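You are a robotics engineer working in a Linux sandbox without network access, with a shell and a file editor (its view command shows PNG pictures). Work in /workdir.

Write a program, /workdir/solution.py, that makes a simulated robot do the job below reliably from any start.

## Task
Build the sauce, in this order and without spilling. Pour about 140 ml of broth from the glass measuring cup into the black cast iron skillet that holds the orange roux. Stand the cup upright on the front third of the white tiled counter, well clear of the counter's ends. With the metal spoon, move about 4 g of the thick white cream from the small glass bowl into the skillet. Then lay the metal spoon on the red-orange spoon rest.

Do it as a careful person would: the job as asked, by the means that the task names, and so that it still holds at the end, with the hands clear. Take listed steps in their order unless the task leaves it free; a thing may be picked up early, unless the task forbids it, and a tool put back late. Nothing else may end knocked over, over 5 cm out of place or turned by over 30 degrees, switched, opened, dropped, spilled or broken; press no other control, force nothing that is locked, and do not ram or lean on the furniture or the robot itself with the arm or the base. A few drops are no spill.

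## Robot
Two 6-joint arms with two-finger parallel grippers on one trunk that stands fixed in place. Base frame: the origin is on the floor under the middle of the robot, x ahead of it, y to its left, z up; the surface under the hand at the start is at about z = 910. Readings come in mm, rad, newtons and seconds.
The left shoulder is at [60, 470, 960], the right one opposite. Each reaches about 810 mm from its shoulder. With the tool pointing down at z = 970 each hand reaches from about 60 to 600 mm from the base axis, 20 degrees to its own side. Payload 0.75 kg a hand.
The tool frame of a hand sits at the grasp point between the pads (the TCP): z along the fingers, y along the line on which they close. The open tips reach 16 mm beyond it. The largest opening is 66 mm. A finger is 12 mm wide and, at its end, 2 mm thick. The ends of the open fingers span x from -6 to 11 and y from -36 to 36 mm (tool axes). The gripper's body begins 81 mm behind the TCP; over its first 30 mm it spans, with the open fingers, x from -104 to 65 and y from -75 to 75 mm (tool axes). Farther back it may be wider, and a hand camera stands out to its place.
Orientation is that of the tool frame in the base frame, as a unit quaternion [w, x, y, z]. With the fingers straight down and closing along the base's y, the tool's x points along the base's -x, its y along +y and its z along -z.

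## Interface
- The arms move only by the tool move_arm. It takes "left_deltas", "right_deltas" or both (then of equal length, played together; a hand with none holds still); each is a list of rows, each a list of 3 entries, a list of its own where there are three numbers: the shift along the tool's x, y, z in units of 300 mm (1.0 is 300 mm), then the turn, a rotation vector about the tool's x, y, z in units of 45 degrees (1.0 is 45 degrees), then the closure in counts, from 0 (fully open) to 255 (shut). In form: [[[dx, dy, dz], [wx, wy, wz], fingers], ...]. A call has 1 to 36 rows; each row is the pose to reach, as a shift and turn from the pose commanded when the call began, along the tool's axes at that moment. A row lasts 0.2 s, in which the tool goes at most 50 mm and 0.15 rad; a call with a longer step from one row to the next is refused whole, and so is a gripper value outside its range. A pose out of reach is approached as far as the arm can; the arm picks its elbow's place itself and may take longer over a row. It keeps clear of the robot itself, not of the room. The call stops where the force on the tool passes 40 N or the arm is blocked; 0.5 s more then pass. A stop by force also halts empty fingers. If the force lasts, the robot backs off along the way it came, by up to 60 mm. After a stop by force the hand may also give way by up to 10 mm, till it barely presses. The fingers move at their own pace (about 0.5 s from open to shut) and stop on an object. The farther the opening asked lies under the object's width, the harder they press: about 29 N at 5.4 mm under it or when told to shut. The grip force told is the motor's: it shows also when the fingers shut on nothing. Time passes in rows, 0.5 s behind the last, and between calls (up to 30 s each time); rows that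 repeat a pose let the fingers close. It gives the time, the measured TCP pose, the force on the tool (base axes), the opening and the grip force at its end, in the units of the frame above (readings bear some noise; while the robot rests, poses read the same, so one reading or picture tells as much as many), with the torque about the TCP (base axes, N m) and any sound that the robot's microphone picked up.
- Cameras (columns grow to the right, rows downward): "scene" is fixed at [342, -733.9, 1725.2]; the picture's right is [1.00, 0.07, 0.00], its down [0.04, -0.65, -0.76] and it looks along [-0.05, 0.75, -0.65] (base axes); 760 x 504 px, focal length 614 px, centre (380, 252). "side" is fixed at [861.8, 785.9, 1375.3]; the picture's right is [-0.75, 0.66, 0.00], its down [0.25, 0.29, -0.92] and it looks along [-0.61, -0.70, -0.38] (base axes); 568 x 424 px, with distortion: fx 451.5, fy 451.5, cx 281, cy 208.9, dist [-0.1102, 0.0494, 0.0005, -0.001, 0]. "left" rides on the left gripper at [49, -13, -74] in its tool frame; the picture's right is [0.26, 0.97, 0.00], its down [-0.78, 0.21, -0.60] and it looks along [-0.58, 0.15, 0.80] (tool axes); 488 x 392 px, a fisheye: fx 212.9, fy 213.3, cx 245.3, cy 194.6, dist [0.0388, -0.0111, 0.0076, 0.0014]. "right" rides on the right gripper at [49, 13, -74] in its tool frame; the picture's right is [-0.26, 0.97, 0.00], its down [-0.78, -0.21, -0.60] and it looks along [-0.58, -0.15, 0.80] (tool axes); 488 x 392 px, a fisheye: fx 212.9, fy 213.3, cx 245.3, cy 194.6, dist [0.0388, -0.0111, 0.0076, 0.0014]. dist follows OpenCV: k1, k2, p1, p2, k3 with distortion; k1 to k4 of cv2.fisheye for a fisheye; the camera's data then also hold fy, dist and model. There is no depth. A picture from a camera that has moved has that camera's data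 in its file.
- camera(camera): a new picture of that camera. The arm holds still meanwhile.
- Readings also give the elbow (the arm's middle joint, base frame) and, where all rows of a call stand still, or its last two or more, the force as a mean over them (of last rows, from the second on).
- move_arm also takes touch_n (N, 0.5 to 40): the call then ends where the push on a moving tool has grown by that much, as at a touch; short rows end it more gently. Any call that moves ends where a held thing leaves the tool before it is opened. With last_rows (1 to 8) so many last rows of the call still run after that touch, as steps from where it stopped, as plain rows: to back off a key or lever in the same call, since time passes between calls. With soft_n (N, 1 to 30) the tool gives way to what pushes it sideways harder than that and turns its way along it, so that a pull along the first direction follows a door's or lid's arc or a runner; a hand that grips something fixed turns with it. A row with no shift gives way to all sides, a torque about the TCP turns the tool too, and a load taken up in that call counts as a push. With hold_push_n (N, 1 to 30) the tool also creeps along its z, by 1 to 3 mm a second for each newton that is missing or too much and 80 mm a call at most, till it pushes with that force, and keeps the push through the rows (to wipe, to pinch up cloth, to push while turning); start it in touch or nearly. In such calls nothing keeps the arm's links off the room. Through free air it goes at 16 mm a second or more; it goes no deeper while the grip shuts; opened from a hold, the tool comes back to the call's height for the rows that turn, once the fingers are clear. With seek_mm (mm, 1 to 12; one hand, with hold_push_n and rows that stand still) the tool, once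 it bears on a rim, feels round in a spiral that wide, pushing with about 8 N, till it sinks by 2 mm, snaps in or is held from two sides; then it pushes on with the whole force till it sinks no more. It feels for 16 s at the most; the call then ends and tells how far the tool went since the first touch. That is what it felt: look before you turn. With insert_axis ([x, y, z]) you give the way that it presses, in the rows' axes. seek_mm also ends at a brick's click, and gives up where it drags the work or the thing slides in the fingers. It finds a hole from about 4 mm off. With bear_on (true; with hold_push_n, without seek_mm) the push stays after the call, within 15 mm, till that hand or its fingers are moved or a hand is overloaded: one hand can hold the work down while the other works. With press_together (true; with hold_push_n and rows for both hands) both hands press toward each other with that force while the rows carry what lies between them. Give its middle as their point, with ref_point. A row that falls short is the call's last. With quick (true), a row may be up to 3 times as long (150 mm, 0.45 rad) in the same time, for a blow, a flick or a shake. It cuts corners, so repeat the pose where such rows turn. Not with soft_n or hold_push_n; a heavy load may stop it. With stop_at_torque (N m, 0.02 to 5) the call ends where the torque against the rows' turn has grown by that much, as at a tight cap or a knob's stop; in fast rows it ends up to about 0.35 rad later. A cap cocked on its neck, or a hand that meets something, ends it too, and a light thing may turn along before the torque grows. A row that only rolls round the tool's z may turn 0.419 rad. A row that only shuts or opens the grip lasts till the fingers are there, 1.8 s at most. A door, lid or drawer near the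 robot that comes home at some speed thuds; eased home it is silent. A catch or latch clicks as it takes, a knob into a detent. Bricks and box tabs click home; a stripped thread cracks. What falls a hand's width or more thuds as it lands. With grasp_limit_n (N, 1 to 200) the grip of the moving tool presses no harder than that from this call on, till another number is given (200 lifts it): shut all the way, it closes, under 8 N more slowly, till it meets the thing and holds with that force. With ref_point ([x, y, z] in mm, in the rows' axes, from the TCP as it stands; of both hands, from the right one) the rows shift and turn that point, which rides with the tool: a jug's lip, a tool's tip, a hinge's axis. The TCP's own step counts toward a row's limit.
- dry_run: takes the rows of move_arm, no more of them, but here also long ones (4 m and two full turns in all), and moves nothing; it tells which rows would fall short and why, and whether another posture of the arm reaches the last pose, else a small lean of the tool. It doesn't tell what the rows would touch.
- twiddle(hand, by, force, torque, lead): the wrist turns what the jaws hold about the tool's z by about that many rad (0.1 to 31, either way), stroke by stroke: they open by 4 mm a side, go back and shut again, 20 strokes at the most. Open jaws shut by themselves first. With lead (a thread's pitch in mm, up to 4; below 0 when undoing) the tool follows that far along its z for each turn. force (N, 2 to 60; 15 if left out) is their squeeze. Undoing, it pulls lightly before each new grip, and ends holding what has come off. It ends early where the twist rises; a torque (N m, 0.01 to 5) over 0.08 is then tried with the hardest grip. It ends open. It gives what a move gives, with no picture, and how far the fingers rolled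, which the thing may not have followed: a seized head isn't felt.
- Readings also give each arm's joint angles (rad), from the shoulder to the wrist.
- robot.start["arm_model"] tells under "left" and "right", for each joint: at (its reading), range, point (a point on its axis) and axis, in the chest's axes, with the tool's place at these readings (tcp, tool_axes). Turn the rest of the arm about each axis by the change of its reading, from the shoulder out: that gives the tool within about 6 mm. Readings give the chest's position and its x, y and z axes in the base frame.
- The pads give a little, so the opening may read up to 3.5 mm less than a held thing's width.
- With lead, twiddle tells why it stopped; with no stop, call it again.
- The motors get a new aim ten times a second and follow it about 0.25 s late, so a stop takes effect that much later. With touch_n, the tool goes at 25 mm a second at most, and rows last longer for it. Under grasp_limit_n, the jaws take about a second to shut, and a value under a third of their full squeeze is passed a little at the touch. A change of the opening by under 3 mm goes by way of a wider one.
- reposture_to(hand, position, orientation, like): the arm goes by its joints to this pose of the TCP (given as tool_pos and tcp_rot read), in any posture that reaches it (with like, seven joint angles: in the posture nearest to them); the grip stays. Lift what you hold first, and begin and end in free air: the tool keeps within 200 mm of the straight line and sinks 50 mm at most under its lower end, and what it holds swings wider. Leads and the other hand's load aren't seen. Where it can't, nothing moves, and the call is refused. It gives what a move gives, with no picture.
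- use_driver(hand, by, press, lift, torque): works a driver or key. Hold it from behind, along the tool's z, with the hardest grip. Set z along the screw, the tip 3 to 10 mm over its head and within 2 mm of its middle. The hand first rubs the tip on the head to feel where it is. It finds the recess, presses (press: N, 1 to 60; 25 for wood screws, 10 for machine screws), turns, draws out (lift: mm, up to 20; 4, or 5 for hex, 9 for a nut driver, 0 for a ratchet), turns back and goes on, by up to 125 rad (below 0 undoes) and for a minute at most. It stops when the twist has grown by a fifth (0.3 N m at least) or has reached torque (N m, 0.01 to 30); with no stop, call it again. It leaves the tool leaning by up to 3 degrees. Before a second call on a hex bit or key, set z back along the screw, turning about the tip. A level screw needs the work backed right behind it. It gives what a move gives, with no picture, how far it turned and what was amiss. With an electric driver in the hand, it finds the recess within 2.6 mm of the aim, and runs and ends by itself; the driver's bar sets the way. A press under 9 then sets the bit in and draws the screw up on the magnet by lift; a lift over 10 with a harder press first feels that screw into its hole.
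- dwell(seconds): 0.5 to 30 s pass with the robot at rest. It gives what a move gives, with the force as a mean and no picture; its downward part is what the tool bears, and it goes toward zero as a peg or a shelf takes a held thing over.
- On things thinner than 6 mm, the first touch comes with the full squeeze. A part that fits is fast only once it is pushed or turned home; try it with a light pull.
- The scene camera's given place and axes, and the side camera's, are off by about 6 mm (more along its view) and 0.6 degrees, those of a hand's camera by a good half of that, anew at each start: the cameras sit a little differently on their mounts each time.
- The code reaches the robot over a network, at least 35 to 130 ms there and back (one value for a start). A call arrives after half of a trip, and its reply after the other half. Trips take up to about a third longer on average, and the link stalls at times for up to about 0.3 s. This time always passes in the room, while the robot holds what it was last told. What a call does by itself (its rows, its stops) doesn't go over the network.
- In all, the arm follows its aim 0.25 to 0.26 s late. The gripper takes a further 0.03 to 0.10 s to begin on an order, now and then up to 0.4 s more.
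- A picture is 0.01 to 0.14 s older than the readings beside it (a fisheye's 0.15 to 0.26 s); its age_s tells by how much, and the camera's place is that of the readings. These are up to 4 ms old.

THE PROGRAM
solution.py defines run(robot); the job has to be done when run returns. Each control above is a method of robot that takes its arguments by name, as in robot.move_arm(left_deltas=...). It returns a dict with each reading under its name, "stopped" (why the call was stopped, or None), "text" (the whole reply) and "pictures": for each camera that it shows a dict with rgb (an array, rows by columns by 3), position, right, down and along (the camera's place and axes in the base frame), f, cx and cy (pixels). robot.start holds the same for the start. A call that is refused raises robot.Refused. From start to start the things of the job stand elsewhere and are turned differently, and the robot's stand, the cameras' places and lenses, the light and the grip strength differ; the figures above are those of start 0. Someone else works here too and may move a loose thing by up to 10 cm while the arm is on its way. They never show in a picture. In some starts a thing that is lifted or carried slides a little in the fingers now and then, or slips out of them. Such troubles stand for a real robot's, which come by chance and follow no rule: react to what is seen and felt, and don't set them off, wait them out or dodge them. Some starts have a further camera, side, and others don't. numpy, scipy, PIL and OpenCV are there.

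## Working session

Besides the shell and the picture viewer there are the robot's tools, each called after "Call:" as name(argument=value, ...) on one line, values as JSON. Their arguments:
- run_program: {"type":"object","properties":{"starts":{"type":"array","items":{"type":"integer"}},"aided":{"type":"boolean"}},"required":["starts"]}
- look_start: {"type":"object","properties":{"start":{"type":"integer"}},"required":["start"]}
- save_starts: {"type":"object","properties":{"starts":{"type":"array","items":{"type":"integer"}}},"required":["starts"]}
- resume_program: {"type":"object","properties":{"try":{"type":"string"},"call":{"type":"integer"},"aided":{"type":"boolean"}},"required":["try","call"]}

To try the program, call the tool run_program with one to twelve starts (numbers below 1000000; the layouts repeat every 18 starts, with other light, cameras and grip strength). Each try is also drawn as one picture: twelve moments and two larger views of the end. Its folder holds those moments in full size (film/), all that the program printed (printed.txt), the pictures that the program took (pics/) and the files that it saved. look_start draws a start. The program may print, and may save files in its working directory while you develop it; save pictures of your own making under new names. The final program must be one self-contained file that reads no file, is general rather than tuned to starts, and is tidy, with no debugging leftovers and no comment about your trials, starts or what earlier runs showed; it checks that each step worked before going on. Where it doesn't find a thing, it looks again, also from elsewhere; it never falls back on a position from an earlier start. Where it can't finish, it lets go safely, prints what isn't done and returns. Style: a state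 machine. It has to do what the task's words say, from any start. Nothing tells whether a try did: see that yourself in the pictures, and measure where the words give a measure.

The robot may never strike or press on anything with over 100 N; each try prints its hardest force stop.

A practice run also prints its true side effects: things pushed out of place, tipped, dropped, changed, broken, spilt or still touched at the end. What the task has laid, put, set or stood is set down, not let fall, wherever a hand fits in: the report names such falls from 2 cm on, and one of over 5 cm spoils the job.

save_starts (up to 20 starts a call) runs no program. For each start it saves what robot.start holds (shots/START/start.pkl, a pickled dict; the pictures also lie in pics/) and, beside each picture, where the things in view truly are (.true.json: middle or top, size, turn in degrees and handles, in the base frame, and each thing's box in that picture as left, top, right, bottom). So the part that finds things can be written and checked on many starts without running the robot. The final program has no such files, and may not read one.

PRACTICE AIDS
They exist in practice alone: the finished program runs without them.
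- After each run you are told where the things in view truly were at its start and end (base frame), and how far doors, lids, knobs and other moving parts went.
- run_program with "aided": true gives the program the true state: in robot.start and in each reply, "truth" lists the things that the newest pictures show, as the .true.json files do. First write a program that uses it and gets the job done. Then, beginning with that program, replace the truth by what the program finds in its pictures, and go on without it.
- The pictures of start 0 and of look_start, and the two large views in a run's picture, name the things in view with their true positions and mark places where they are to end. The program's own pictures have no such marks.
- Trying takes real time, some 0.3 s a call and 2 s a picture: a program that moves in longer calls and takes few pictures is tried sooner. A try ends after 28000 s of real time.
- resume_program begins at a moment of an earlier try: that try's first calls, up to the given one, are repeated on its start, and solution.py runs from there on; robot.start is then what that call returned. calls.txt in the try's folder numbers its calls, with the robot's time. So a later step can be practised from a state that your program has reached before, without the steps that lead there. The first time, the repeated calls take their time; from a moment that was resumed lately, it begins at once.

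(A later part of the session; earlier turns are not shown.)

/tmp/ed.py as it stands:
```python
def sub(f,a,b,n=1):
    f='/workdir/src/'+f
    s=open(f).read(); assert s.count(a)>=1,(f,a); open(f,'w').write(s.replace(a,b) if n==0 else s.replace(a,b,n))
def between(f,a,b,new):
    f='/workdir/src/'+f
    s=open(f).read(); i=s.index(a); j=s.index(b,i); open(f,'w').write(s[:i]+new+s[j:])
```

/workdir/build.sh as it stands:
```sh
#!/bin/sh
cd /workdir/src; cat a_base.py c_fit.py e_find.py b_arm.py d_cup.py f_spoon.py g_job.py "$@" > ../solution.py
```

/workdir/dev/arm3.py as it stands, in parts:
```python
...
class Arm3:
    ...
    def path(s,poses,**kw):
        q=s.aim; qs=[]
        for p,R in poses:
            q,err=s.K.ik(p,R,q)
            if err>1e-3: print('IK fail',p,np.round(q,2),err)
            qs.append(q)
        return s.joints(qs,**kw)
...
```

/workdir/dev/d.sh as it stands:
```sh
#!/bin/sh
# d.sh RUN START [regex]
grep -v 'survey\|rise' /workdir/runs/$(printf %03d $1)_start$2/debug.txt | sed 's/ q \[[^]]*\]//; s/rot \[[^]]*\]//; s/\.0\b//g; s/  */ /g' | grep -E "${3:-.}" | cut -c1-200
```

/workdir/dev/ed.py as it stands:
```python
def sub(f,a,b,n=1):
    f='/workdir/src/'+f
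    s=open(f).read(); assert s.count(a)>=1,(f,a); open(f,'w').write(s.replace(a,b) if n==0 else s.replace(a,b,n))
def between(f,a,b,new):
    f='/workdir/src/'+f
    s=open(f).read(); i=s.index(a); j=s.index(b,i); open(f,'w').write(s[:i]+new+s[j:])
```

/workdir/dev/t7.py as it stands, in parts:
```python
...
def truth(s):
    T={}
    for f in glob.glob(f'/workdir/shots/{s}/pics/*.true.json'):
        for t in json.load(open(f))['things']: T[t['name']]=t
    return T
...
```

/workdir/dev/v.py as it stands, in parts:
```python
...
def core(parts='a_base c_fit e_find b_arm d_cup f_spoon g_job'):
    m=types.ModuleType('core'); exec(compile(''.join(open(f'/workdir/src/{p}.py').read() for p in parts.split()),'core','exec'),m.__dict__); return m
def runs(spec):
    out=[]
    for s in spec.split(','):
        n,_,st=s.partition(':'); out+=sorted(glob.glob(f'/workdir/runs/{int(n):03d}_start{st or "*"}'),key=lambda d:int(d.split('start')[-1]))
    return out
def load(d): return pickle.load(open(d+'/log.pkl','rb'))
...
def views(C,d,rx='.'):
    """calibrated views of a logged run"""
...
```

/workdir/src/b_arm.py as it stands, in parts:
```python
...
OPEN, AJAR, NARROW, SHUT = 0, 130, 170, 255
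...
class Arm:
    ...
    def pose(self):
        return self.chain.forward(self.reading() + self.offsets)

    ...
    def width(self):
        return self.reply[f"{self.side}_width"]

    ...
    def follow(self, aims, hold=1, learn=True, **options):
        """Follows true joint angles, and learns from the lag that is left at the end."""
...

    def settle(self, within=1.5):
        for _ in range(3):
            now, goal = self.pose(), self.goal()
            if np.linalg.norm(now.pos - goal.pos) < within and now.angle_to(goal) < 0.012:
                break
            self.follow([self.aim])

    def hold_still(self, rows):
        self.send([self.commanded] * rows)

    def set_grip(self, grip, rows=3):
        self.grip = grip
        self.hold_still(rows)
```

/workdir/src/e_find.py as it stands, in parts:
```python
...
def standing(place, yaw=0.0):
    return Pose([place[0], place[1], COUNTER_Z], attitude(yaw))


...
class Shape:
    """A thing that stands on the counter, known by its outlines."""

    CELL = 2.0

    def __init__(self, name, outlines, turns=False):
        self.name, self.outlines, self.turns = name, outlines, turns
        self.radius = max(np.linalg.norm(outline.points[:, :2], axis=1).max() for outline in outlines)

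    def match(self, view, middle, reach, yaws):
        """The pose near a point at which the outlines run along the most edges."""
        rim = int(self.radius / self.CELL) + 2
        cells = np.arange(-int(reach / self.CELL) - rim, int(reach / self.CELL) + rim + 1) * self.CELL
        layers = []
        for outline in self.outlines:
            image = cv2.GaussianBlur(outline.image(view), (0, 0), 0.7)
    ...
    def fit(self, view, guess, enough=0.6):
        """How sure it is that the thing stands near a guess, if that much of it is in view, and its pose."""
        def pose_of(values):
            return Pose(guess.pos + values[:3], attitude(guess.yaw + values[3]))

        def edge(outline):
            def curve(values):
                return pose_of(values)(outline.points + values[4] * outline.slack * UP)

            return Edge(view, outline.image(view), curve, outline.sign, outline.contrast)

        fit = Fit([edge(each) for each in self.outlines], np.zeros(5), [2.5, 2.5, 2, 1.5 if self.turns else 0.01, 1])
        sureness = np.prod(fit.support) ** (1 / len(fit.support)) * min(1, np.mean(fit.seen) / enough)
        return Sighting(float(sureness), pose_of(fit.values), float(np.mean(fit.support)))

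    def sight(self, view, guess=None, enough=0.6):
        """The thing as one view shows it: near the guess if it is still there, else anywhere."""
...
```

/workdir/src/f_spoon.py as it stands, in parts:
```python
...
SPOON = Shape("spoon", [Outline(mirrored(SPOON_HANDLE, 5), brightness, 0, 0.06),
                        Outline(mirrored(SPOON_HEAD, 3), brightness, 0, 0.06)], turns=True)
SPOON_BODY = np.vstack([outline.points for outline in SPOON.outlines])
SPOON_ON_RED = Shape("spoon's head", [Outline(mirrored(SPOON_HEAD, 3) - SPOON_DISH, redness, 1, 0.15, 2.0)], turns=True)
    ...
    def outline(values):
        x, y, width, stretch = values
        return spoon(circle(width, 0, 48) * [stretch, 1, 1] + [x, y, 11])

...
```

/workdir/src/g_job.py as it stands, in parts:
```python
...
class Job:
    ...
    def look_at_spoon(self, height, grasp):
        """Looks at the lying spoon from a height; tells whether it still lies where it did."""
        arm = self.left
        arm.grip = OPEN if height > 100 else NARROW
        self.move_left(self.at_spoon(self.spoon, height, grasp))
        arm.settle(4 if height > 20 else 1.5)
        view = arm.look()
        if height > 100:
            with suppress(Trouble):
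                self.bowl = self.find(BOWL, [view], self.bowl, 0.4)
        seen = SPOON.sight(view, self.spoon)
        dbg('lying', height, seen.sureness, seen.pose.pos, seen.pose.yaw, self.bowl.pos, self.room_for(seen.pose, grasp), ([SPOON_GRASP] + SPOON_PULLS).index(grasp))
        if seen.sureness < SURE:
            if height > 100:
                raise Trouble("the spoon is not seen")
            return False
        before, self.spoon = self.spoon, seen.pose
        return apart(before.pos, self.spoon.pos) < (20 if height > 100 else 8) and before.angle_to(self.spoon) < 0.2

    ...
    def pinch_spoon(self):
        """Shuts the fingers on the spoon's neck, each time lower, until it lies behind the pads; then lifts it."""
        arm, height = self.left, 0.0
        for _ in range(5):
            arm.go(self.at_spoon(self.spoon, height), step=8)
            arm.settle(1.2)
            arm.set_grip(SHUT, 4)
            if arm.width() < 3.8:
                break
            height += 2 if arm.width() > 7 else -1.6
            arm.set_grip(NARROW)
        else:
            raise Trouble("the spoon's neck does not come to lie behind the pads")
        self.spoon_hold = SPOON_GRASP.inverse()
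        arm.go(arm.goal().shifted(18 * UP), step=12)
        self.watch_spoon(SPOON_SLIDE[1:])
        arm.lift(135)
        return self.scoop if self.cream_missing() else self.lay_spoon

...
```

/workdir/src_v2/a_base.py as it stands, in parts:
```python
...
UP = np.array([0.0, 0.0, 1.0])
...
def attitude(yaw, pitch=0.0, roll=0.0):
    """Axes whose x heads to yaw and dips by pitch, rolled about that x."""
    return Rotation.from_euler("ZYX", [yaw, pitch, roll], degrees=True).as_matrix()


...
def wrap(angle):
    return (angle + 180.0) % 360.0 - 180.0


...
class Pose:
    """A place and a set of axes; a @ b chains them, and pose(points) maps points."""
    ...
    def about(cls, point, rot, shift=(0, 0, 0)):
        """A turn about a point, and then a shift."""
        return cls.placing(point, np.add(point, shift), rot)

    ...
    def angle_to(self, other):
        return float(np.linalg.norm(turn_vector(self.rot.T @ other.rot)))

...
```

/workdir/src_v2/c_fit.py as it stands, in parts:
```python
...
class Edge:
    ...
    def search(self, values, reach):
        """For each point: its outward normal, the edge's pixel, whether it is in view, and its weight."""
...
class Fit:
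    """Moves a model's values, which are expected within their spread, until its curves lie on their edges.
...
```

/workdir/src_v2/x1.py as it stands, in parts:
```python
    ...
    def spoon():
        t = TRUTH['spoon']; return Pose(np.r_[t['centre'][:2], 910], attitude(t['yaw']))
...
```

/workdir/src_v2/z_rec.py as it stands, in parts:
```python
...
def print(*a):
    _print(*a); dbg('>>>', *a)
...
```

```bash
cd /workdir; dev/d.sh 43 3 | sed -n 1,45p | cut -c1-175; echo ......; dev/d.sh 43 22 | grep -v '^ \[pic' | sed -n 1,95p | cut -c1-175
```

```text
 #13 t=23.9 w15 l take_spoon.look_at_spoon.move_left aim [ 449.8 332.5 1058.7] err [ 1.3 -4.3 -0.6] F [-13.5, 2.3, -4.5] w 66 ([447, 331, 919], -166, 0, 910)
 #14 t=25.1 w6 l take_spoon.look_at_spoon.move_left aim [ 449.8 332.5 1058.7] err [ 1.6 -0.5 -8.1] F [26.3, -7.2, 6.9] w 66 ([447, 331, 919], -166, 0, 910)
 #15 t=26.2 w2 l take_spoon.look_at_spoon aim [ 449.8 332.5 1058.7] err [ 1. 1.3 -2.7] F [2.7, -1.2, -7.1] w 66 ([447, 331, 919], -166, 0, 910)
 [pic 6 call 16 left take_spoon.look_at_spoon] ([447, 331, 919], -166, 0, 910)
lying 130 0.84 [452.63 332.1 911.98] -165.95 [437.25 161.03 912.25] 49.89 0
 #17 t=28.1 w4 l take_spoon.<genexpr>.look_at_spoon.move_left aim [448.3 331. 974.7] err [ 0.1 -0.8 4.6] F [1.2, 0.3, 5.7] w 21.8 ([386, 343, 919], -166, 17, 904)
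 #18 t=29.2 w2 l take_spoon.<genexpr>.look_at_spoon aim [448.3 331. 974.7] err [ 0.3 -0.9 1.6] F [-1.3, -1.2, 4] w 21.8 ([356, 343, 919], -168, 14, 905)
 [pic 7 call 19 left take_spoon.<genexpr>.look_at_spoon] ([356, 343, 919], -168, 14, 905)
lying 45 0.5 [370.1 346.61 910.99] -165.28 [437.25 161.03 912.25] 75.61 0
 #20 t=31.5 w4 l take_spoon aim [ 448.3 331. 1040. ] err [-0.1 1.1 -6.1] F [-11.6, 2.8, -7] w 21.8 ([356, 343, 919], -168, 14, 905)
 #21 t=32.7 w2 l take_spoon.look_at_spoon.move_left aim [ 448.3 331. 1059.7] err [ 0.2 -1. -2.7] F [-9.9, 2.5, -8.7] w 66 ([356, 343, 919], -168, 14, 905)
 [pic 8 call 22 left take_spoon.look_at_spoon] ([356, 343, 919], -168, 14, 905)
lying 130 0.63 [368.35 346.04 910.34] -165.67 [437.25 161.03 912.25] 75.51 0
 #23 t=35.5 w4 l take_spoon.look_at_spoon.move_left aim [ 364.1 344.9 1058.1] err [-0.3 2.9 4.1] F [18.4, -3, 5.5] w 66 ([356, 343, 919], -168, 14, 905)
 #24 t=36.5 w5 l take_spoon.look_at_spoon aim [ 364.1 344.9 1058.1] err [-1.5 -0.2 2.6] F [1.8, 1, 4.5] w 66 ([356, 343, 919], -168, 14, 905)
 [pic 9 call 25 left take_spoon.look_at_spoon] ([356, 343, 919], -168, 14, 905)
lying 130 0.75 [360.94 344.86 910.49] -166.86 [434.99 162.91 911.11] 73.44 0
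 #26 t=38.5 w3 l take_spoon.<genexpr>.look_at_spoon.move_left aim [356.6 343.9 973.3] err [-1.1 -0.4 2.1] F [2.3, 0.3, 6.6] w 21.8 ([356, 343, 919], -168, 14, 905)
 [pic 10 call 27 left take_spoon.<genexpr>.look_at_spoon] ([356, 343, 919], -168, 14, 905)
lying 45 0.55 [359.75 345.03 908.87] -167.31 [434.99 162.91 911.11] 73.43 0
 #28 t=40.6 w4 l take_spoon.<genexpr>.look_at_spoon.move_left aim [355.4 344.1 942.6] err [ 0.4 -0.6 2.6] F [1.9, -0.7, 6.1] w 21.8 ([356, 343, 919], -168, 14, 905)
 #29 t=41.6 w5 l take_spoon.<genexpr>.look_at_spoon aim [355.4 344.1 942.6] err [ 0.2 -1.5 0.1] F [-3.5, 0.4, 3.3] w 21.8 ([356, 343, 919], -168, 14, 905)
 #30 t=42.6 w2 l take_spoon.<genexpr>.look_at_spoon aim [355.4 344.1 942.6] err [ 0.8 0.5 -0.1] F [14.2, -5.2, -1] w 21.8 ([356, 343, 919], -168, 14, 905)
 [pic 11 call 31 left take_spoon.<genexpr>.look_at_spoon] ([356, 343, 919], -168, 14, 905)
lying 16 0.49 [361.24 345.56 906.14] -166.84 [434.99 162.91 911.11] 74.1 0
 #32 t=45.4 w4 l take_spoon aim [ 355.4 344.1 1040. ] err [-0.2 -0.6 0.2] F [7.5, -1.1, -3.6] w 21.8 ([356, 343, 919], -168, 14, 905)
 #33 t=46.6 w2 l take_spoon.look_at_spoon.move_left aim [ 355.4 344.1 1056.6] err [-0.3 1. -2.6] F [-0.1, -0.8, -9.1] w 66 ([356, 343, 919], -168, 14, 905)
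 [pic 12 call 34 left take_spoon.look_at_spoon] ([356, 343, 919], -168, 14, 905)
lying 130 0.7 [360.31 344.67 907.89] -167.15 [434.99 162.91 911.11] 73.11 0
 #35 t=49.3 w4 l take_spoon.<genexpr>.look_at_spoon.move_left aim [356. 343.7 970.6] err [ 0.1 -1.7 1.4] F [1.7, -0.4, 6.7] w 21.8 ([356, 343, 919], -168, 14, 905)
 [pic 13 call 36 left take_spoon.<genexpr>.look_at_spoon] ([356, 343, 919], -168, 14, 905)
lying 45 0.54 [359.7 345.1 908.64] -167.43 [434.99 162.91 911.11] 73.42 0
 #37 t=51.5 w3 l take_spoon.<genexpr>.look_at_spoon.move_left aim [355.4 344.1 942.4] err [-0. -0.7 2.2] F [1, -1.1, 6.7] w 21.8 ([356, 343, 919], -168, 14, 905)
 #38 t=52.5 w1 l take_spoon.<genexpr>.look_at_spoon aim [355.4 344.1 942.4] err [ 0.1 -0.1 0.5] F [2.1, -1.6, 6.5] w 21.8 ([356, 343, 919], -168, 14, 905)
 [pic 14 call 39 left take_spoon.<genexpr>.look_at_spoon] ([356, 343, 919], -168, 14, 905)
lying 16 0.48 [360.95 345.58 905.73] -166.75 [434.99 162.91 911.11] 74.24 0
 #40 t=55.1 w4 l take_spoon aim [ 355.4 344.1 1040. ] err [ 0.3 2.4 -2. ] F [1.1, 0, -8.6] w 21.8 ([356, 343, 919], -168, 14, 905)
 #41 t=56.3 w2 l take_spoon.look_at_spoon.move_left aim [ 355.4 344.1 1056.4] err [ 0.8 -0.2 -0.6] F [1.6, -0.2, -8.8] w 65.6 ([356, 343, 919], -168, 14, 905)
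 [pic 15 call 42 left take_spoon.look_at_spoon] ([356, 343, 919], -168, 14, 905)
lying 130 0.71 [361.04 344.92 908.05] -167.02 [434.99 162.91 911.11] 73.35 0
 #43 t=58.3 w3 l take_spoon.<genexpr>.look_at_spoon.move_left aim [356.7 343.9 970.8] err [-0.9 -1.2 0.2] F [1.8, 0, 6.8] w 21.8 ([356, 343, 919], -168, 14, 905)
 [pic 16 call 44 left take_spoon.<genexpr>.look_at_spoon] ([356, 343, 919], -168, 14, 905)
lying 45 0.56 [359.5 344.97 908.32] -167.39 [434.99 162.91 911.11] 73.35 0
 #45 t=60.3 w4 l take_spoon.<genexpr>.look_at_spoon.move_left aim [355.2 344. 942.1] err [ 1.3 -1.5 1.4] F [2, -0.2, 5.7] w 21.8 ([356, 343, 919], -168, 14, 905)
 #46 t=61.3 w2 l take_spoon.<genexpr>.look_at_spoon aim [355.2 344. 942.1] err [ 0.1 -0.6 -0. ] F [2.6, -0.3, 5.5] w 21.8 ([356, 343, 919], -168, 14, 905)
......
 #13 t=27.4 w23 l take_spoon.look_at_spoon.move_left aim [ 303.2 334.5 1057.7] err [ 0.7 -1. 1.3] F [9.8, -6.9, 5.9] w 66.1 ([297, 334, 919], 4, 0, 910)
 #14 t=28.6 w6 l take_spoon.look_at_spoon.move_left aim [ 303.2 334.5 1057.7] err [-2. -0.6 -0.7] F [7.4, -8.7, 2.8] w 66.1 ([297, 334, 919], 4, 0, 910)
lying 130 0.9 [300.43 336.49 910.33] 3.31 [383.38 212.06 908.83] 34.51 0
 #16 t=30.6 w4 l take_spoon.<genexpr>.look_at_spoon.move_left aim [304.9 336.7 973.1] err [ 0.6 -0.8 -0.4] F [-1.8, -0.6, 7.3] w 22.3 ([297, 334, 919], 4, 0, 910)
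lying 45 0.81 [300.71 335.78 910.82] 3.75 [383.38 212.06 908.83] 33.59 0
 #18 t=32 w3 l take_spoon.<genexpr>.look_at_spoon.move_left aim [305.1 336.1 944.6] err [ 1.8 -0.5 1.3] F [1.1, 0.7, 8.1] w 22.3 ([297, 334, 919], 4, 0, 910)
 #19 t=33 w2 l take_spoon.<genexpr>.look_at_spoon aim [305.1 336.1 944.6] err [ 0.7 -0.4 -1.2] F [11, -7.7, -0.3] w 22.3 ([297, 334, 919], 4, 0, 910)
lying 16 0.69 [300.89 335.67 911.09] 3.68 [383.38 212.06 908.83] 33.83 0
 #21 t=35.3 w3 l pinch_spoon aim [305.3 336. 928.9] err [0.1 0.8 2.8] F [-1.1, -2, 8.1] w 22.3 ([297, 334, 919], 4, 0, 910)
 #22 t=36.3 w2 l pinch_spoon aim [305.3 336. 928.9] err [-0. 0.2 1.2] F [1, 2.6, 4.5] w 22.3 ([297, 334, 919], 4, 0, 910)
 #23 t=37.3 w2 l pinch_spoon aim [305.3 336. 928.9] err [-0.5 -0.1 0.2] F [0.2, -2.1, 7.1] w 22.3 ([297, 334, 919], 4, 0, 910)
 #24 t=38.9 w4 l pinch_spoon aim [305.3 336. 928.9] err [-0.5 -0.1 0. ] F [-0.7, -1, 8.3] w 4.6 ([297, 334, 919], 4, 1, 910)
 #25 t=41.2 w8 l pinch_spoon aim [305.3 336. 928.9] err [-0.5 0. 0.1] F [-1, 4.4, -1.1] w 21.8 ([297, 334, 919], 4, 0, 910)
 #26 t=42.4 w3 l pinch_spoon aim [305.3 336. 927.3] err [ 0.3 -0.5 0.1] F [-2.4, 1.6, 3.6] w 21.8 ([297, 334, 919], 4, 0, 910)
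 #27 t=44 w3 l pinch_spoon aim [305.3 336. 927.3] err [ 0.3 -0.4 0. ] F [-3.9, 1.2, 5.2] w 3.2 ([297, 333, 919], 4, 2, 909)
 #28 t=45.4 w7 l pinch_spoon aim [305.3 336. 945.3] err [-1.6 0.4 -1.1] F [2.2, -2.8, -11.6] w 3.2 ([294, 334, 942], 4, 19, 903)
spoon 0.85 3.2 [90.89 0.42 -8.63] 17 -0.23
>>> pinch_spoon: the spoon has turned in the fingers
 #30 t=46.9 w4 l let_go.put_spoon_back aim [305.3 336. 950.9] err [-0.3 0.6 -0.3] F [1.2, -1.7, -12.3] w 3.2 ([296, 334, 948], 4, 18, 910)
 #31 t=48.7 w5 l let_go.put_spoon_back aim [305.3 336. 927.9] err [ 2.2 -0.8 5.8] F [-1.6, 0.4, 12] w 3.2 ([298, 333, 928], 4, 8, 906)
 #32 t=50.9 w5 l let_go.put_spoon_back aim [305.3 336. 927.9] err [ 2.1 -0.3 5.8] F [1.1, -0.4, 1.5] w 18.3 ([296, 333, 919], 4, 0, 910)
 #33 t=52.9 w6 l let_go.put_spoon_back aim [305.3 336. 980. ] err [ 1. -1.7 -0.1] F [3.2, -1.2, -9.9] w 18.3 ([296, 333, 919], 4, 0, 910)
 #34 t=54.6 w3 l let_go.put_spoon_back aim [ 305.3 336. 1060. ] err [ 0.9 0.6 -1.8] F [2.2, -2, -9.3] w 66.1 ([296, 333, 919], 4, 0, 910)
 #47 t=83.8 w23 l take_spoon.look_at_spoon.move_left aim [ 302.1 334.1 1058.1] err [ 0.4 -1.8 3. ] F [9.3, -7.1, 5.9] w 66.1 ([296, 333, 919], 4, 0, 910)
 #48 t=85 w5 l take_spoon.look_at_spoon.move_left aim [ 302.1 334.1 1058.1] err [-0.4 -0.9 0.6] F [7, -8.2, 5.8] w 66.1 ([296, 333, 919], 4, 0, 910)
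lying 130 0.87 [299.65 335.88 910.64] 3.31 [383.39 212.25 908.86] 34.5 0
 #50 t=87 w4 l take_spoon.<genexpr>.look_at_spoon.move_left aim [304.1 336.1 973.4] err [ 0.2 -0.6 0.9] F [-1.4, -1.7, 8.3] w 22.3 ([345, 297, 919], 2, 3, 909)
lying 45 0.69 [346.73 300.19 910.08] 2.71 [383.39 212.25 908.86] -1.61 0
 #52 t=89.3 w4 l take_spoon aim [ 304.1 336.1 1040. ] err [ 0.2 -1.3 -4.7] F [1.7, -2.7, -9.2] w 22.3 ([368, 282, 919], -2, 0, 910)
 #53 t=90.5 w5 l take_spoon.look_at_spoon.move_left aim [ 313.2 298.6 1057.8] err [-0.2 2.1 1.5] F [-5.8, 8.9, -7.5] w 66.1 ([368, 282, 919], -2, 0, 910)
lying 130 0.84 [371.62 282.58 910.58] -0.48 [382.59 212.74 909.96] -8.92 3
 #55 t=93.1 w5 l take_spoon.look_at_spoon.move_left aim [ 315.1 286.2 1058.5] err [-0.6 -1.1 -0. ] F [8.4, -10, 5.2] w 66.1 ([368, 282, 919], -2, 0, 910)
lying 130 0.81 [370.57 282.72 910.17] -0.74 [382.25 212.18 908.44] 12.73 17
 #57 t=95 w3 l take_spoon.<genexpr>.look_at_spoon.move_left aim [314.1 286.6 973.1] err [ 1.9 0.7 -1.4] F [-1.6, -0.1, 7.5] w 22.3 ([368, 282, 919], -2, 0, 910)
lying 45 0.71 [371.16 283.46 911.13] -1.06 [382.25 212.18 908.44] 13 17
pull [-20. 40. 0.]
 #59 t=97.4 w4 l take_spoon.pull_spoon_clear aim [314.6 287.7 929.1] err [ 0.7 -0.6 3.4] F [-0.5, -0.5, 8.5] w 22.3 ([368, 282, 919], -2, 0, 910)
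 #60 t=98.4 w2 l take_spoon.pull_spoon_clear aim [314.6 287.7 929.1] err [0.9 0.7 1.4] F [1.2, 1.1, 8.4] w 22.3 ([368, 282, 919], -2, 0, 910)
 #61 t=99.4 w2 l take_spoon.pull_spoon_clear aim [314.6 287.7 929.1] err [-0.2 0.3 1. ] F [1.1, 1.9, 4.4] w 22.3 ([368, 282, 919], -2, 0, 910)
 #62 t=101.1 w2 l take_spoon.pull_spoon_clear aim [314.6 287.7 929.1] err [ 0.3 -0.5 2.7] F [0.6, 0.1, 11.6] w 4.6 ([368, 277, 920], -1, 27, 903)
 #63 t=103.3 w13 l take_spoon.pull_spoon_clear aim [294.5 323.5 932.1] err [ 1. -2.3 4.1] F [10.3, -10.3, 0.9] w 1.7 ([350, 318, 923], 9, 59, 898)
 #64 t=104.5 w3 l take_spoon.pull_spoon_clear aim [294.5 323.5 929.1] err [ 1.4 -1.9 6.9] F [-10.5, 2.1, 19.2] w 1.7 ([350, 319, 923], 9, 58, 898)
 #65 t=106.7 w4 l take_spoon.pull_spoon_clear.put_spoon_back aim [294.5 323.5 929.1] err [ 1. -3. 6.7] F [-1.5, -1.8, -2.2] w 17.7 ([350, 326, 919], 9, 17, 904)
 #66 t=108.7 w6 l take_spoon.pull_spoon_clear.put_spoon_back aim [294.5 323.5 980. ] err [-0.8 1. -3.7] F [3.2, -1.6, -10.1] w 17.7 ([350, 326, 919], 9, 17, 904)
 #67 t=110.4 w3 l take_spoon.pull_spoon_clear.put_spoon_back aim [ 294.5 323.5 1060. ] err [ 0.3 -0.6 -1.2] F [0.5, -2.4, -8.6] w 65.5 ([350, 326, 919], 9, 17, 904)
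 #68 t=112 w3 l take_spoon.look_at_spoon.move_left aim [ 355.6 323.7 1058.9] err [-1.7 -0.7 -1.1] F [-8.1, 7.9, -7.4] w 65.5 ([350, 326, 919], 9, 17, 904)
lying 130 0.67 [352.62 327.58 910.1 ] 8 [382.35 212.62 910.11] 10.67 0
 #70 t=114.6 w4 l take_spoon.<genexpr>.look_at_spoon.move_left aim [357. 328.2 972.9] err [ 2.1 -2.1 3.7] F [-0.5, 1.4, 6.2] w 21.8 ([350, 326, 919], 9, 17, 904)
 #71 t=115.6 w4 l take_spoon.<genexpr>.look_at_spoon aim [357. 328.2 972.9] err [-0.2 -0. -1.1] F [11.1, -9.6, 1] w 21.8 ([350, 326, 919], 9, 17, 904)
lying 45 0.51 [354.7 327.61 908.5 ] 8.49 [382.35 212.62 910.11] 9.65 0
 #73 t=117.7 w3 l take_spoon.<genexpr>.look_at_spoon.move_left aim [359.1 328.3 942.3] err [-0. 0.5 -1. ] F [-0.2, -1.7, 7.7] w 21.8 ([350, 326, 919], 9, 17, 904)
lying 16 0.49 [351.72 327.77 907.92] 8.6 [382.35 212.62 910.11] 10.99 0
 #75 t=120.3 w5 l take_spoon aim [ 359.1 328.3 1040. ] err [-2.7 2.3 -3.2] F [1.6, -1.1, -10] w 21.8 ([350, 326, 919], 9, 17, 904)
 #76 t=121.5 w2 l take_spoon.look_at_spoon.move_left aim [ 359.1 328.3 1056.3] err [ 0.9 1.5 -2.1] F [2.6, 0.2, -9.9] w 65.5 ([350, 326, 919], 9, 17, 904)
lying 130 0.74 [353.75 327.19 907.51] 8.63 [382.4 212.63 910.8 ] 9.61 0
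 #78 t=123.4 w3 l take_spoon.<genexpr>.look_at_spoon.move_left aim [358.1 327.9 970.3] err [ 1.5 -1.8 5.8] F [1, 1.1, 7.9] w 22.3 ([350, 326, 919], 9, 17, 904)
 #79 t=124.4 w2 l take_spoon.<genexpr>.look_at_spoon aim [358.1 327.9 970.3] err [1.1 0.2 1.2] F [-0.4, -1.3, 8.3] w 22.3 ([350, 326, 919], 9, 17, 904)
lying 45 0.58 [356.05 327.84 905.92] 8.65 [382.4 212.63 910.8 ] 9.28 0
 #81 t=126.4 w4 l take_spoon.<genexpr>.look_at_spoon.move_left aim [360.4 328.5 939.7] err [ 0.2 -1.8 -0.8] F [-1.5, -1.3, 7.1] w 22.3 ([350, 326, 919], 9, 17, 904)
 #82 t=127.4 w2 l take_spoon.<genexpr>.look_at_spoon aim [360.4 328.5 939.7] err [-0.1 1.1 -2.1] F [9.5, -8.9, -1.5] w 22.3 ([350, 326, 919], 9, 17, 904)
 #83 t=128.5 w2 l take_spoon.<genexpr>.look_at_spoon aim [360.4 328.5 939.7] err [-0.3 0.9 -1.4] F [10.8, -6.2, -1.9] w 22.3 ([350, 326, 919], 9, 17, 904)
 #84 t=129.5 w5 l take_spoon.<genexpr>.look_at_spoon aim [360.4 328.5 939.7] err [-0.5 0.6 -1.3] F [4.6, -2.3, -6.3] w 22.3 ([350, 326, 919], 9, 17, 904)
lying 16 0.49 [358. 327.98 904.81] 8.69 [382.4 212.63 910.8 ] 8.68 0
 #86 t=132.2 w5 l take_spoon aim [ 360.4 328.5 1040. ] err [-0.4 -1.2 2.3] F [1.8, -1, -9.7] w 22.3 ([350, 326, 919], 9, 17, 904)
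 #87 t=133.5 w3 l take_spoon.look_at_spoon.move_left aim [ 360.4 328.5 1053.7] err [ 1. 1.2 -1.8] F [1.6, -2.2, -9.3] w 65.8 ([350, 326, 919], 9, 17, 904)
lying 130 0.71 [354.14 327.68 905.91] 8.59 [382.52 213.04 910.89] 9.58 0
 #89 t=135.3 w3 l take_spoon.<genexpr>.look_at_spoon.move_left aim [358.5 328.3 968.7] err [ 0.6 -2. 1.3] F [1.7, 0, 6.8] w 22.3 ([350, 326, 919], 9, 17, 904)
lying 45 0.59 [356.23 327.53 905.14] 8.58 [382.52 213.04 910.89] 8.62 0
 #91 t=137.3 w4 l take_spoon.<genexpr>.look_at_spoon.move_left aim [360.6 328.2 938.9] err [-0.2 -1. 1.5] F [-0.3, -1.7, 8.1] w 22.3 ([350, 326, 919], 9, 17, 904)
 #92 t=138.3 w2 l take_spoon.<genexpr>.look_at_spoon aim [360.6 328.2 938.9] err [0.1 0.2 0. ] F [-1.3, 0.1, 5.1] w 22.3 ([350, 326, 919], 9, 17, 904)
lying 16 0.51 [357.76 328.01 904.69] 8.63 [382.52 213.04 910.89] 8.47 0
 #94 t=140.8 w4 l pinch_spoon aim [362.1 328.7 922.4] err [1.2 0.5 5. ] F [-3, -2.8, 14.6] w 22.3 ([350, 326, 919], 9, 17, 904)
 #95 t=141.8 w2 l pinch_spoon aim [362.1 328.7 922.4] err [1.3 0.3 4.9] F [-5, 0.7, 23.5] w 22.9 ([350, 326, 919], 9, 17, 904)
 #96 t=142.8 w2 l pinch_spoon aim [362.1 328.7 922.4] err [1.4 0.1 4.8] F [-8.3, -3.6, 31.7] w 23.5 ([350, 326, 919], 9, 17, 904)
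 #97 t=143.8 w4 l pinch_spoon aim [362.1 328.7 922.4] err [1.5 0.2 4.8] F [-9.2, -2.3, 33.6] w 23.5 ([350, 326, 919], 9, 17, 904)
 # 98 ['stops so far: 1, the hardest at 52 N', 'stopped in row 1 (left hand): the force on the tool passed its limit at 52 N (the readings are from after the stop); the comman
 #98 t=144.6 w1 l pinch_spoon aim [363.8 328.7 927.4] err [0. 0. 0.] F [0.4, -3.8, -0.5] w 20.3 ([350, 327, 919], 8, 2, 909)
 # 99 ['stops so far: 1, the hardest at 52 N']
 #99 t=145.8 w2 l pinch_spoon aim [363.8 328.7 927.4] err [-0.3 1. 0.1] F [1.1, -2.3, -0.8] w 20.9 ([350, 327, 919], 8, 0, 910)
 # 100 ['stops so far: 1, the hardest at 52 N']
 #100 t=147 w2 l pinch_spoon aim [362.1 328.7 924.5] err [1.9 1.2 3.2] F [-12.2, 5.8, 10.9] w 21.5 ([350, 327, 919], 8, 0, 910)
 # 101 ['stops so far: 1, the hardest at 52 N']
 #101 t=148 w2 l pinch_spoon aim [362.1 328.7 924.5] err [2. 1.6 3.1] F [3, -1.5, 30.2] w 21.5 ([350, 327, 919], 8, 0, 910)
 # 102 ['stops so far: 1, the hardest at 52 N']
 #102 t=149 w2 l pinch_spoon aim [362.1 328.7 924.5] err [1.9 1.6 3.1] F [1.8, -1.4, 31.1] w 21.5 ([350, 327, 919], 8, 0, 910)
 # 103 ['stops so far: 1, the hardest at 52 N']
 #103 t=150 w2 l pinch_spoon aim [362.1 328.7 924.5] err [1.9 1.7 3.1] F [4.6, -2.3, 32.9] w 21.5 ([350, 327, 919], 8, 0, 910)
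 # 104 ['stops so far: 2, the hardest at 52 N', 'stopped in row 1 (left hand): the force on the tool passed its limit at 40 N (the readings are from after the stop); the comma
 #104 t=150.9 w2 l pinch_spoon aim [362.9 329.5 927.6] err [0. 0. 0.] F [-2.1, 0.4, -1] w 15.4 ([351, 326, 919], 9, 3, 909)
 # 105 ['stops so far: 2, the hardest at 52 N']
 #105 t=152.1 w4 l pinch_spoon aim [362.9 329.5 927.6] err [ 0.5 0.7 -0. ] F [-2.5, -0.8, -0.5] w 22.3 ([350, 327, 919], 9, 0, 910)
 # 106 ['stops so far: 2, the hardest at 52 N']
 #106 t=153.3 w2 l pinch_spoon aim [362.1 328.7 926.4] err [1. 0.8 1.2] F [-14.6, 14.7, 21.1] w 23.8 ([350, 327, 919], 9, 0, 910)
 # 107 ['stops so far: 2, the hardest at 52 N']
 #107 t=154.3 w2 l pinch_spoon aim [362.1 328.7 926.4] err [1.2 0.9 1.2] F [-13.5, 16.2, 21.9] w 23.5 ([350, 327, 919], 9, 0, 910)
```

```bash
cd /workdir; python - <<'E'
import sys; sys.path.insert(0,'dev')
from ed import *
sub('e_find.py','''    """A thing that stands on the counter, known by its outlines."""

    CELL = 2.0

    def __init__(self, name, outlines, turns=False):
        self.name, self.outlines, self.turns = name, outlines, turns
''','''    """A thing on the counter, known by its outlines; it may be turned, and may have rocked so far about its x."""

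    CELL = 2.0

    def __init__(self, name, outlines, turns=False, rocks=0.0):
        self.name, self.outlines, self.turns, self.rocks = name, outlines, turns, rocks
        self.top = max(outline.points[:, 2].max() for outline in outlines) * UP
''')
sub('e_find.py','''                return pose_of(values)(outline.points + values[4] * outline.slack * UP)
''','''                rocked = Pose.about(self.top, attitude(0, 0, values[5] * self.rocks))
                return (pose_of(values) @ rocked)(outline.points + values[4] * outline.slack * UP)
''')
sub('e_find.py','''        fit = Fit([edge(each) for each in self.outlines], np.zeros(5), [2.5, 2.5, 2, 1.5 if self.turns else 0.01, 1])''',
'''        spread = [2.5, 2.5, 2, 1.5 if self.turns else 0.01, 1, 1]
        fit = Fit([edge(each) for each in self.outlines], np.zeros(6), spread)
        self.last = fit.values''')
sub('f_spoon.py','''brightness, 0, 0.06)], turns=True)
SPOON_BODY''','''brightness, 0, 0.06)], turns=True, rocks=10.0)
SPOON_BODY''')
E
cd dev; cat > t52.py <<'E'
from v import *
C=core()
S0=C.Shape('spoon',C.SPOON.outlines,True,0.0)
for d in runs(sys.argv[1]):
    prev=None; print(d)
    for v in views(C,d,'l:.*(look_at_spoon)'):
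        t=v.truth.get('spoon'); j=C.Pose(*v.e['job']['spoon']); h=v.tool.pos[2]-925
        if prev is None or h>100: prev=[C.standing(j.pos,j.yaw)]*2
        o=[]
        for k,s in enumerate((S0,C.SPOON)):
            r=s.sight(v,prev[k]); o.append((r,s.last[5]*s.rocks))
        prev=[r.pose for r,_ in o]
        print(f"  h{h:4.0f} tilt {t['tilt']:3.0f} | "+' | '.join(f"{r.sureness:.2f} {np.round(r.pose.pos-[*t['centre'][:2],910],1)} {C.wrap(r.pose.yaw-t['yaw']):.1f} r{ro:.0f}" for r,ro in o))
E
python t52.py 43:3,43:22,43:101,41:103,40:22,41:22
```

```text
/workdir/runs/043_start3
  h 131 tilt   0 | 0.84 [5.4 1.1 1.4] 0.0 r0 | 0.85 [5.3 0.9 1.1] 0.1 r-2
  h  51 tilt  14 | 0.46 [17.5  4.3 -0.4] 3.8 r0 | 0.48 [15.2  4.6  0.4] 3.6 r7
  h 132 tilt  14 | 0.62 [12.2  3.   0.3] 2.3 r0 | 0.64 [12.4  2.5 -0.4] 1.6 r-8
  h 136 tilt  14 | 0.75 [4.8 1.9 0.2] 1.1 r0 | 0.79 [5.1 0.9 0.4] 0.8 r-9
  h  50 tilt  14 | 0.56 [ 3.7  2.  -1.2] 0.7 r0 | 0.68 [5.2 0.4 0.2] 0.4 r-13
  h  18 tilt  14 | 0.51 [ 5.2  2.5 -4. ] 1.2 r0 | 0.72 [5.9 0.4 1.4] 0.5 r-16
  h 129 tilt  14 | 0.70 [ 4.6  1.7 -1.2] 0.8 r0 | 0.75 [ 5.   0.6 -1. ] 0.5 r-10
  h  47 tilt  14 | 0.55 [ 3.8  2.1 -1. ] 0.6 r0 | 0.67 [ 5.2  0.6 -0. ] 0.4 r-13
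  h  18 tilt  14 | 0.48 [ 5.   2.6 -3.8] 1.2 r0 | 0.65 [5.7 0.7 0.7] 0.4 r6
  h 131 tilt  14 | 0.72 [ 5.2  1.9 -1. ] 1.0 r0 | 0.79 [ 5.7  0.5 -0.7] 0.5 r-12
  h  46 tilt  14 | 0.56 [ 3.6  2.  -1.4] 0.6 r0 | 0.67 [ 5.   0.4 -0.3] 0.4 r-13
  h  17 tilt  14 | 0.51 [ 5.2  2.3 -3.8] 1.2 r0 | 0.73 [5.7 0.1 1.7] 0.4 r-16
  h 134 tilt   0 | 0.80 [5.  1.2 0.7] 0.2 r0 | 0.79 [4.9 0.8 0.4] 0.2 r-4
  h  51 tilt   0 | 0.73 [5.1 1.2 1.5] 0.1 r0 | 0.70 [5.1 1.2 1.2] 0.2 r-2
  h  21 tilt   0 | 0.65 [5.2 0.9 1.7] -0.2 r0 | 0.65 [5.2 0.9 1.6] -0.2 r3
/workdir/runs/043_start22
  h 132 tilt   0 | 0.90 [3.4 2.5 0.4] -0.7 r0 | 0.89 [3.4 2.3 0.5] -0.6 r2
  h  48 tilt   0 | 0.81 [3.7 1.8 0.8] -0.2 r0 | 0.82 [3.7 1.9 0.8] -0.4 r1
  h  18 tilt   0 | 0.69 [3.9 1.7 1.1] -0.3 r0 | 0.69 [3.9 1.7 1.1] -0.3 r-0
  h 134 tilt   0 | 0.87 [3.7 2.9 0.5] -0.7 r0 | 0.88 [3.7 2.7 0.7] -0.6 r2
  h  49 tilt   0 | 0.69 [-18.3  16.2   0.1] 4.7 r0 | 0.76 [-18.4  16.9   0.8] 3.7 r9
  h 134 tilt   0 | 0.84 [3.6 0.6 0.6] 1.5 r0 | 0.86 [3.8 0.8 0.3] 1.4 r-2
  h 134 tilt   0 | 0.80 [ 2.7  0.7 -0.2] 1.3 r0 | 0.81 [ 2.8  0.9 -0.3] 1.2 r-2
  h  47 tilt   0 | 0.71 [3.4 1.3 0.8] 0.9 r0 | 0.71 [3.3 1.8 0.1] 1.0 r-5
  h 133 tilt  17 | 0.69 [ 2.7  1.6 -0.7] -1.0 r0 | 0.84 [ 3.   0.3 -0.2] -0.3 r13
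  h  47 tilt  17 | 0.55 [ 5.2  1.7 -2.4] -0.5 r0 | 0.80 [ 3.4 -0.5  0.7] 0.0 r16
  h  16 tilt  17 | 0.49 [ 1.9  1.8 -2.3] -0.4 r0 | 0.71 [ 3.  -0.3  1.1] -0.5 r18
  h 129 tilt  17 | 0.72 [ 3.4  1.2 -1.4] -0.5 r0 | 0.84 [ 3.4  0.2 -1. ] -0.2 r12
  h  46 tilt  17 | 0.58 [ 5.7  1.8 -3.4] -0.4 r0 | 0.81 [ 3.2 -0.4  0.6] 0.0 r16
  h  13 tilt  17 | 0.45 [ 3.9  1.4 -4.3] -0.4 r0 | 0.75 [ 3.6 -0.4  0.6] -0.2 r16
  h 127 tilt  17 | 0.71 [ 3.3  1.5 -1.3] -0.4 r0 | 0.86 [ 3.2  0.2 -0.5] -0.1 r14
  h  45 tilt  17 | 0.55 [ 5.6  1.4 -3.3] -0.5 r0 | 0.78 [ 3.4 -0.7  0.3] -0.1 r16
  h  14 tilt  17 | 0.48 [ 6.4  1.9 -3.8] -0.5 r0 | 0.71 [ 4.1 -0.1 -0.4] -0.3 r14
/workdir/runs/043_start101
  h 133 tilt   0 | 0.85 [ 7.2  2.  -0.7] 0.0 r0 | 0.85 [ 6.9  1.6 -0.9] -0.1 r-5
  h  47 tilt   0 | 0.66 [ 7.3  1.1 -1. ] -0.4 r0 | 0.69 [ 7.1  1.  -1.3] -0.5 r-1
  h  19 tilt   0 | 0.67 [ 7.3  1.1 -0.9] -0.3 r0 | 0.67 [ 7.2  1.1 -0.9] -0.3 r-0
  h 133 tilt   0 | 0.84 [ 7.2  1.6 -1. ] -0.2 r0 | 0.84 [ 7.   1.1 -0.8] -0.3 r-5
  h  47 tilt   0 | 0.43 [49.6 -3.6  0.1] -1.3 r0 | 0.44 [49.8 -3.2  0.6] -1.2 r4
  h 134 tilt   0 | 0.78 [ 6.8  2.5 -0.5] -0.6 r0 | 0.78 [ 6.7  2.3 -0.4] -0.7 r-2
  h 133 tilt   0 | 0.72 [ 6.7  2.3 -1.2] -0.9 r0 | 0.73 [ 6.7  2.3 -1.2] -0.4 r-7
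  h  48 tilt   0 | 0.65 [ 7.5  2.1 -0.7] -0.7 r0 | 0.69 [ 7.3  2.  -1.1] -0.6 r-4
  h  18 tilt   0 | 0.67 [ 7.4  2.1 -0.7] -0.7 r0 | 0.68 [ 7.3  2.  -0.7] -0.7 r-1
/workdir/runs/041_start103
  h 130 tilt   0 | 0.82 [-3.1 -0.8 -1. ] -0.1 r0 | 0.82 [-3.3 -0.9 -1.3] -0.2 r-1
  h  49 tilt   0 | 0.61 [-3.3 -0.3 -2. ] -0.2 r0 | 0.61 [-3.6 -0.3 -2.4] -0.1 r4
  h  17 tilt   0 | 0.64 [-3.2  0.3 -2.3] 0.2 r0 | 0.66 [-3.5  0.2 -2.6] 0.1 r-1
  h 131 tilt  17 | 0.51 [ 1.5 -1.5  0.4] -1.6 r0 | 0.60 [ 1.4 -2.5  0.7] -0.7 r11
  h  48 tilt  17 | 0.47 [ 1.4 -2.3  0.2] -1.5 r0 | 0.66 [ 1.3 -3.3  1.4] -0.5 r13
  h 132 tilt  17 | 0.49 [ 1.9 -1.4 -0.3] -1.3 r0 | 0.56 [ 1.3 -2.6  0.6] -1.0 r9
  h 131 tilt  17 | 0.49 [ 0.8 -1.7  0.5] -1.5 r0 | 0.55 [ 0.6 -2.7  0.7] -1.0 r-19
  h 132 tilt  17 | 0.49 [ 1.4 -1.6  0.1] -1.4 r0 | 0.54 [ 1.3 -3.   0.9] -0.6 r11
  h 132 tilt  17 | 0.48 [ 0.7 -1.2  0.1] -1.7 r0 | 0.53 [ 0.6 -2.3  0.5] -1.3 r-6
  h 132 tilt  17 | 0.49 [ 1.4 -1.7  0.1] -1.5 r0 | 0.56 [ 0.9 -3.   1. ] -0.8 r-18
/workdir/runs/040_start22
  h 131 tilt   0 | 0.87 [ 4.   1.9 -0.1] -0.8 r0 | 0.90 [3.9 1.6 0.3] -0.7 r4
  h  51 tilt  17 | 0.76 [-25.3  34.5  -0.6] 1.7 r0 | 0.72 [-25.4  34.4  -0.4] 1.5 r3
  h  19 tilt  14 | 0.68 [1.8 6.  3.3] -2.3 r0 | 0.70 [-0.2  6.3  3.6] 0.5 r-11
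  h 140 tilt  14 | 0.77 [3.4 2.1 2.3] 0.1 r0 | 0.84 [3.9 3.1 1. ] -0.3 r-10
  h  56 tilt  14 | 0.50 [ 2.8  3.1 -1.2] -0.2 r0 | 0.61 [3.  4.1 0.3] -0.9 r-2
/workdir/runs/041_start22
  h 132 tilt   0 | 0.87 [4.4 2.2 0.7] -0.9 r0 | 0.87 [4.4 2.  0.9] -0.9 r2
  h  49 tilt   0 | 0.79 [4.1 2.1 1.1] -1.1 r0 | 0.81 [4.2 1.6 1.1] -0.4 r-2
  h  20 tilt   0 | 0.71 [4.1 1.5 1. ] -0.5 r0 | 0.71 [4.2 1.5 1. ] -0.5 r-1
```

```bash
cd /workdir; python - <<'E'
import sys; sys.path.insert(0,'dev')
from ed import *
sub('e_find.py','''
        self.last = fit.values''','')
between('b_arm.py','    def settle(self','    def hold_still','''    def settle(self, within=1.5):
        """Makes up for what the hand is short of its aim; tells whether nothing was in its way."""
        for _ in range(3):
            now, goal, lag = self.pose(), self.goal(), self.lag.copy()
            short = np.linalg.norm(now.pos - goal.pos)
            if short < within and now.angle_to(goal) < 0.012:
                break
            self.follow([self.aim])
            if short > 2.5 and np.linalg.norm(self.pose().pos - now.pos) < 0.1 * short:
                self.lag = lag
                return False
        return True

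''')
sub('g_job.py','''        seen = SPOON.sight(view, self.spoon)
''','''        seen = SPOON.sight(view, standing(self.spoon.pos, self.spoon.yaw) if height > 100 else self.spoon)
''')
sub('g_job.py','''            arm.settle(1.2)
            arm.set_grip(SHUT, 4)
            if arm.width() < 3.8:''','''            if not arm.settle(1.2):
                height += max(0.0, arm.pose().pos[2] - arm.goal().pos[2]) + 1
                continue
            arm.set_grip(SHUT, 4)
            if arm.width() < 3.8:''')
sub('g_job.py','''        arm, height = self.left, 0.0
        for _ in range(5):''','''        arm, height = self.left, 0.0
        for _ in range(6):''')
E
cd dev; cat > t53.py <<'E'
from v import *
# how often would settle() have called a free move blocked?
n=0;bad=[]
for d in runs(sys.argv[1]):
    L=[e for e in load(d) if e['kind']=='move_arm' and 'pos' in e]
    lines=[l for l in open(d+'/debug.txt') if ' aim [' in l]
    P=[]
    for l in lines:
        m=re.search(r'#(\d+) .* aim \[([^]]*)\] err \[([^]]*)\].* w ([\d.]+)',l); P.append((int(m[1]),np.array(m[2].split(),float),np.array(m[3].split(),float),l,float(m[4])))
    for a,b in zip(P,P[1:]):
        if b[0]==a[0]+1 and np.allclose(a[1],b[1]) and abs(a[4]-b[4])<1.5:
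            s=np.linalg.norm(a[2])
            if s>2.5:
                n+=1; r=np.linalg.norm(a[2]-b[2])/s
                if r<0.3: print(d[-12:],b[0],round(s,1),round(r,2),b[3].split()[4],re.search(r'F \[[^]]*\]',b[3])[0])
print(n)
E
python t53.py 39,40,41,42,43
```

```text
s/043_start3 49 6.2 0.0 pinch_spoon F [7.8, 0.9, 23.3]
s/043_start3 50 6.2 0.02 pinch_spoon F [9.6, 1.3, 32.5]
s/043_start3 51 6.2 0.02 pinch_spoon F [10.0, 3.2, 37.6]
s/043_start3 55 4.5 0.02 pinch_spoon F [-14.0, 5.2, 26.9]
/043_start22 95 5.2 0.05 pinch_spoon F [-5.0, 0.7, 23.5]
/043_start22 96 5.1 0.05 pinch_spoon F [-8.3, -3.6, 31.7]
/043_start22 97 5.0 0.03 pinch_spoon F [-9.2, -2.3, 33.6]
/043_start22 101 3.9 0.11 pinch_spoon F [3.0, -1.5, 30.2]
/043_start22 102 4.0 0.02 pinch_spoon F [1.8, -1.4, 31.1]
/043_start22 103 4.0 0.03 pinch_spoon F [4.6, -2.3, 32.9]
/043_start22 117 4.2 0.15 pinch_spoon F [-2.8, 8.2, 2.6]
/043_start22 118 4.6 0.03 pinch_spoon F [-9.4, 4.8, 5.3]
/043_start22 119 4.6 0.22 pinch_spoon F [-3.3, -0.6, 3.9]
64
```

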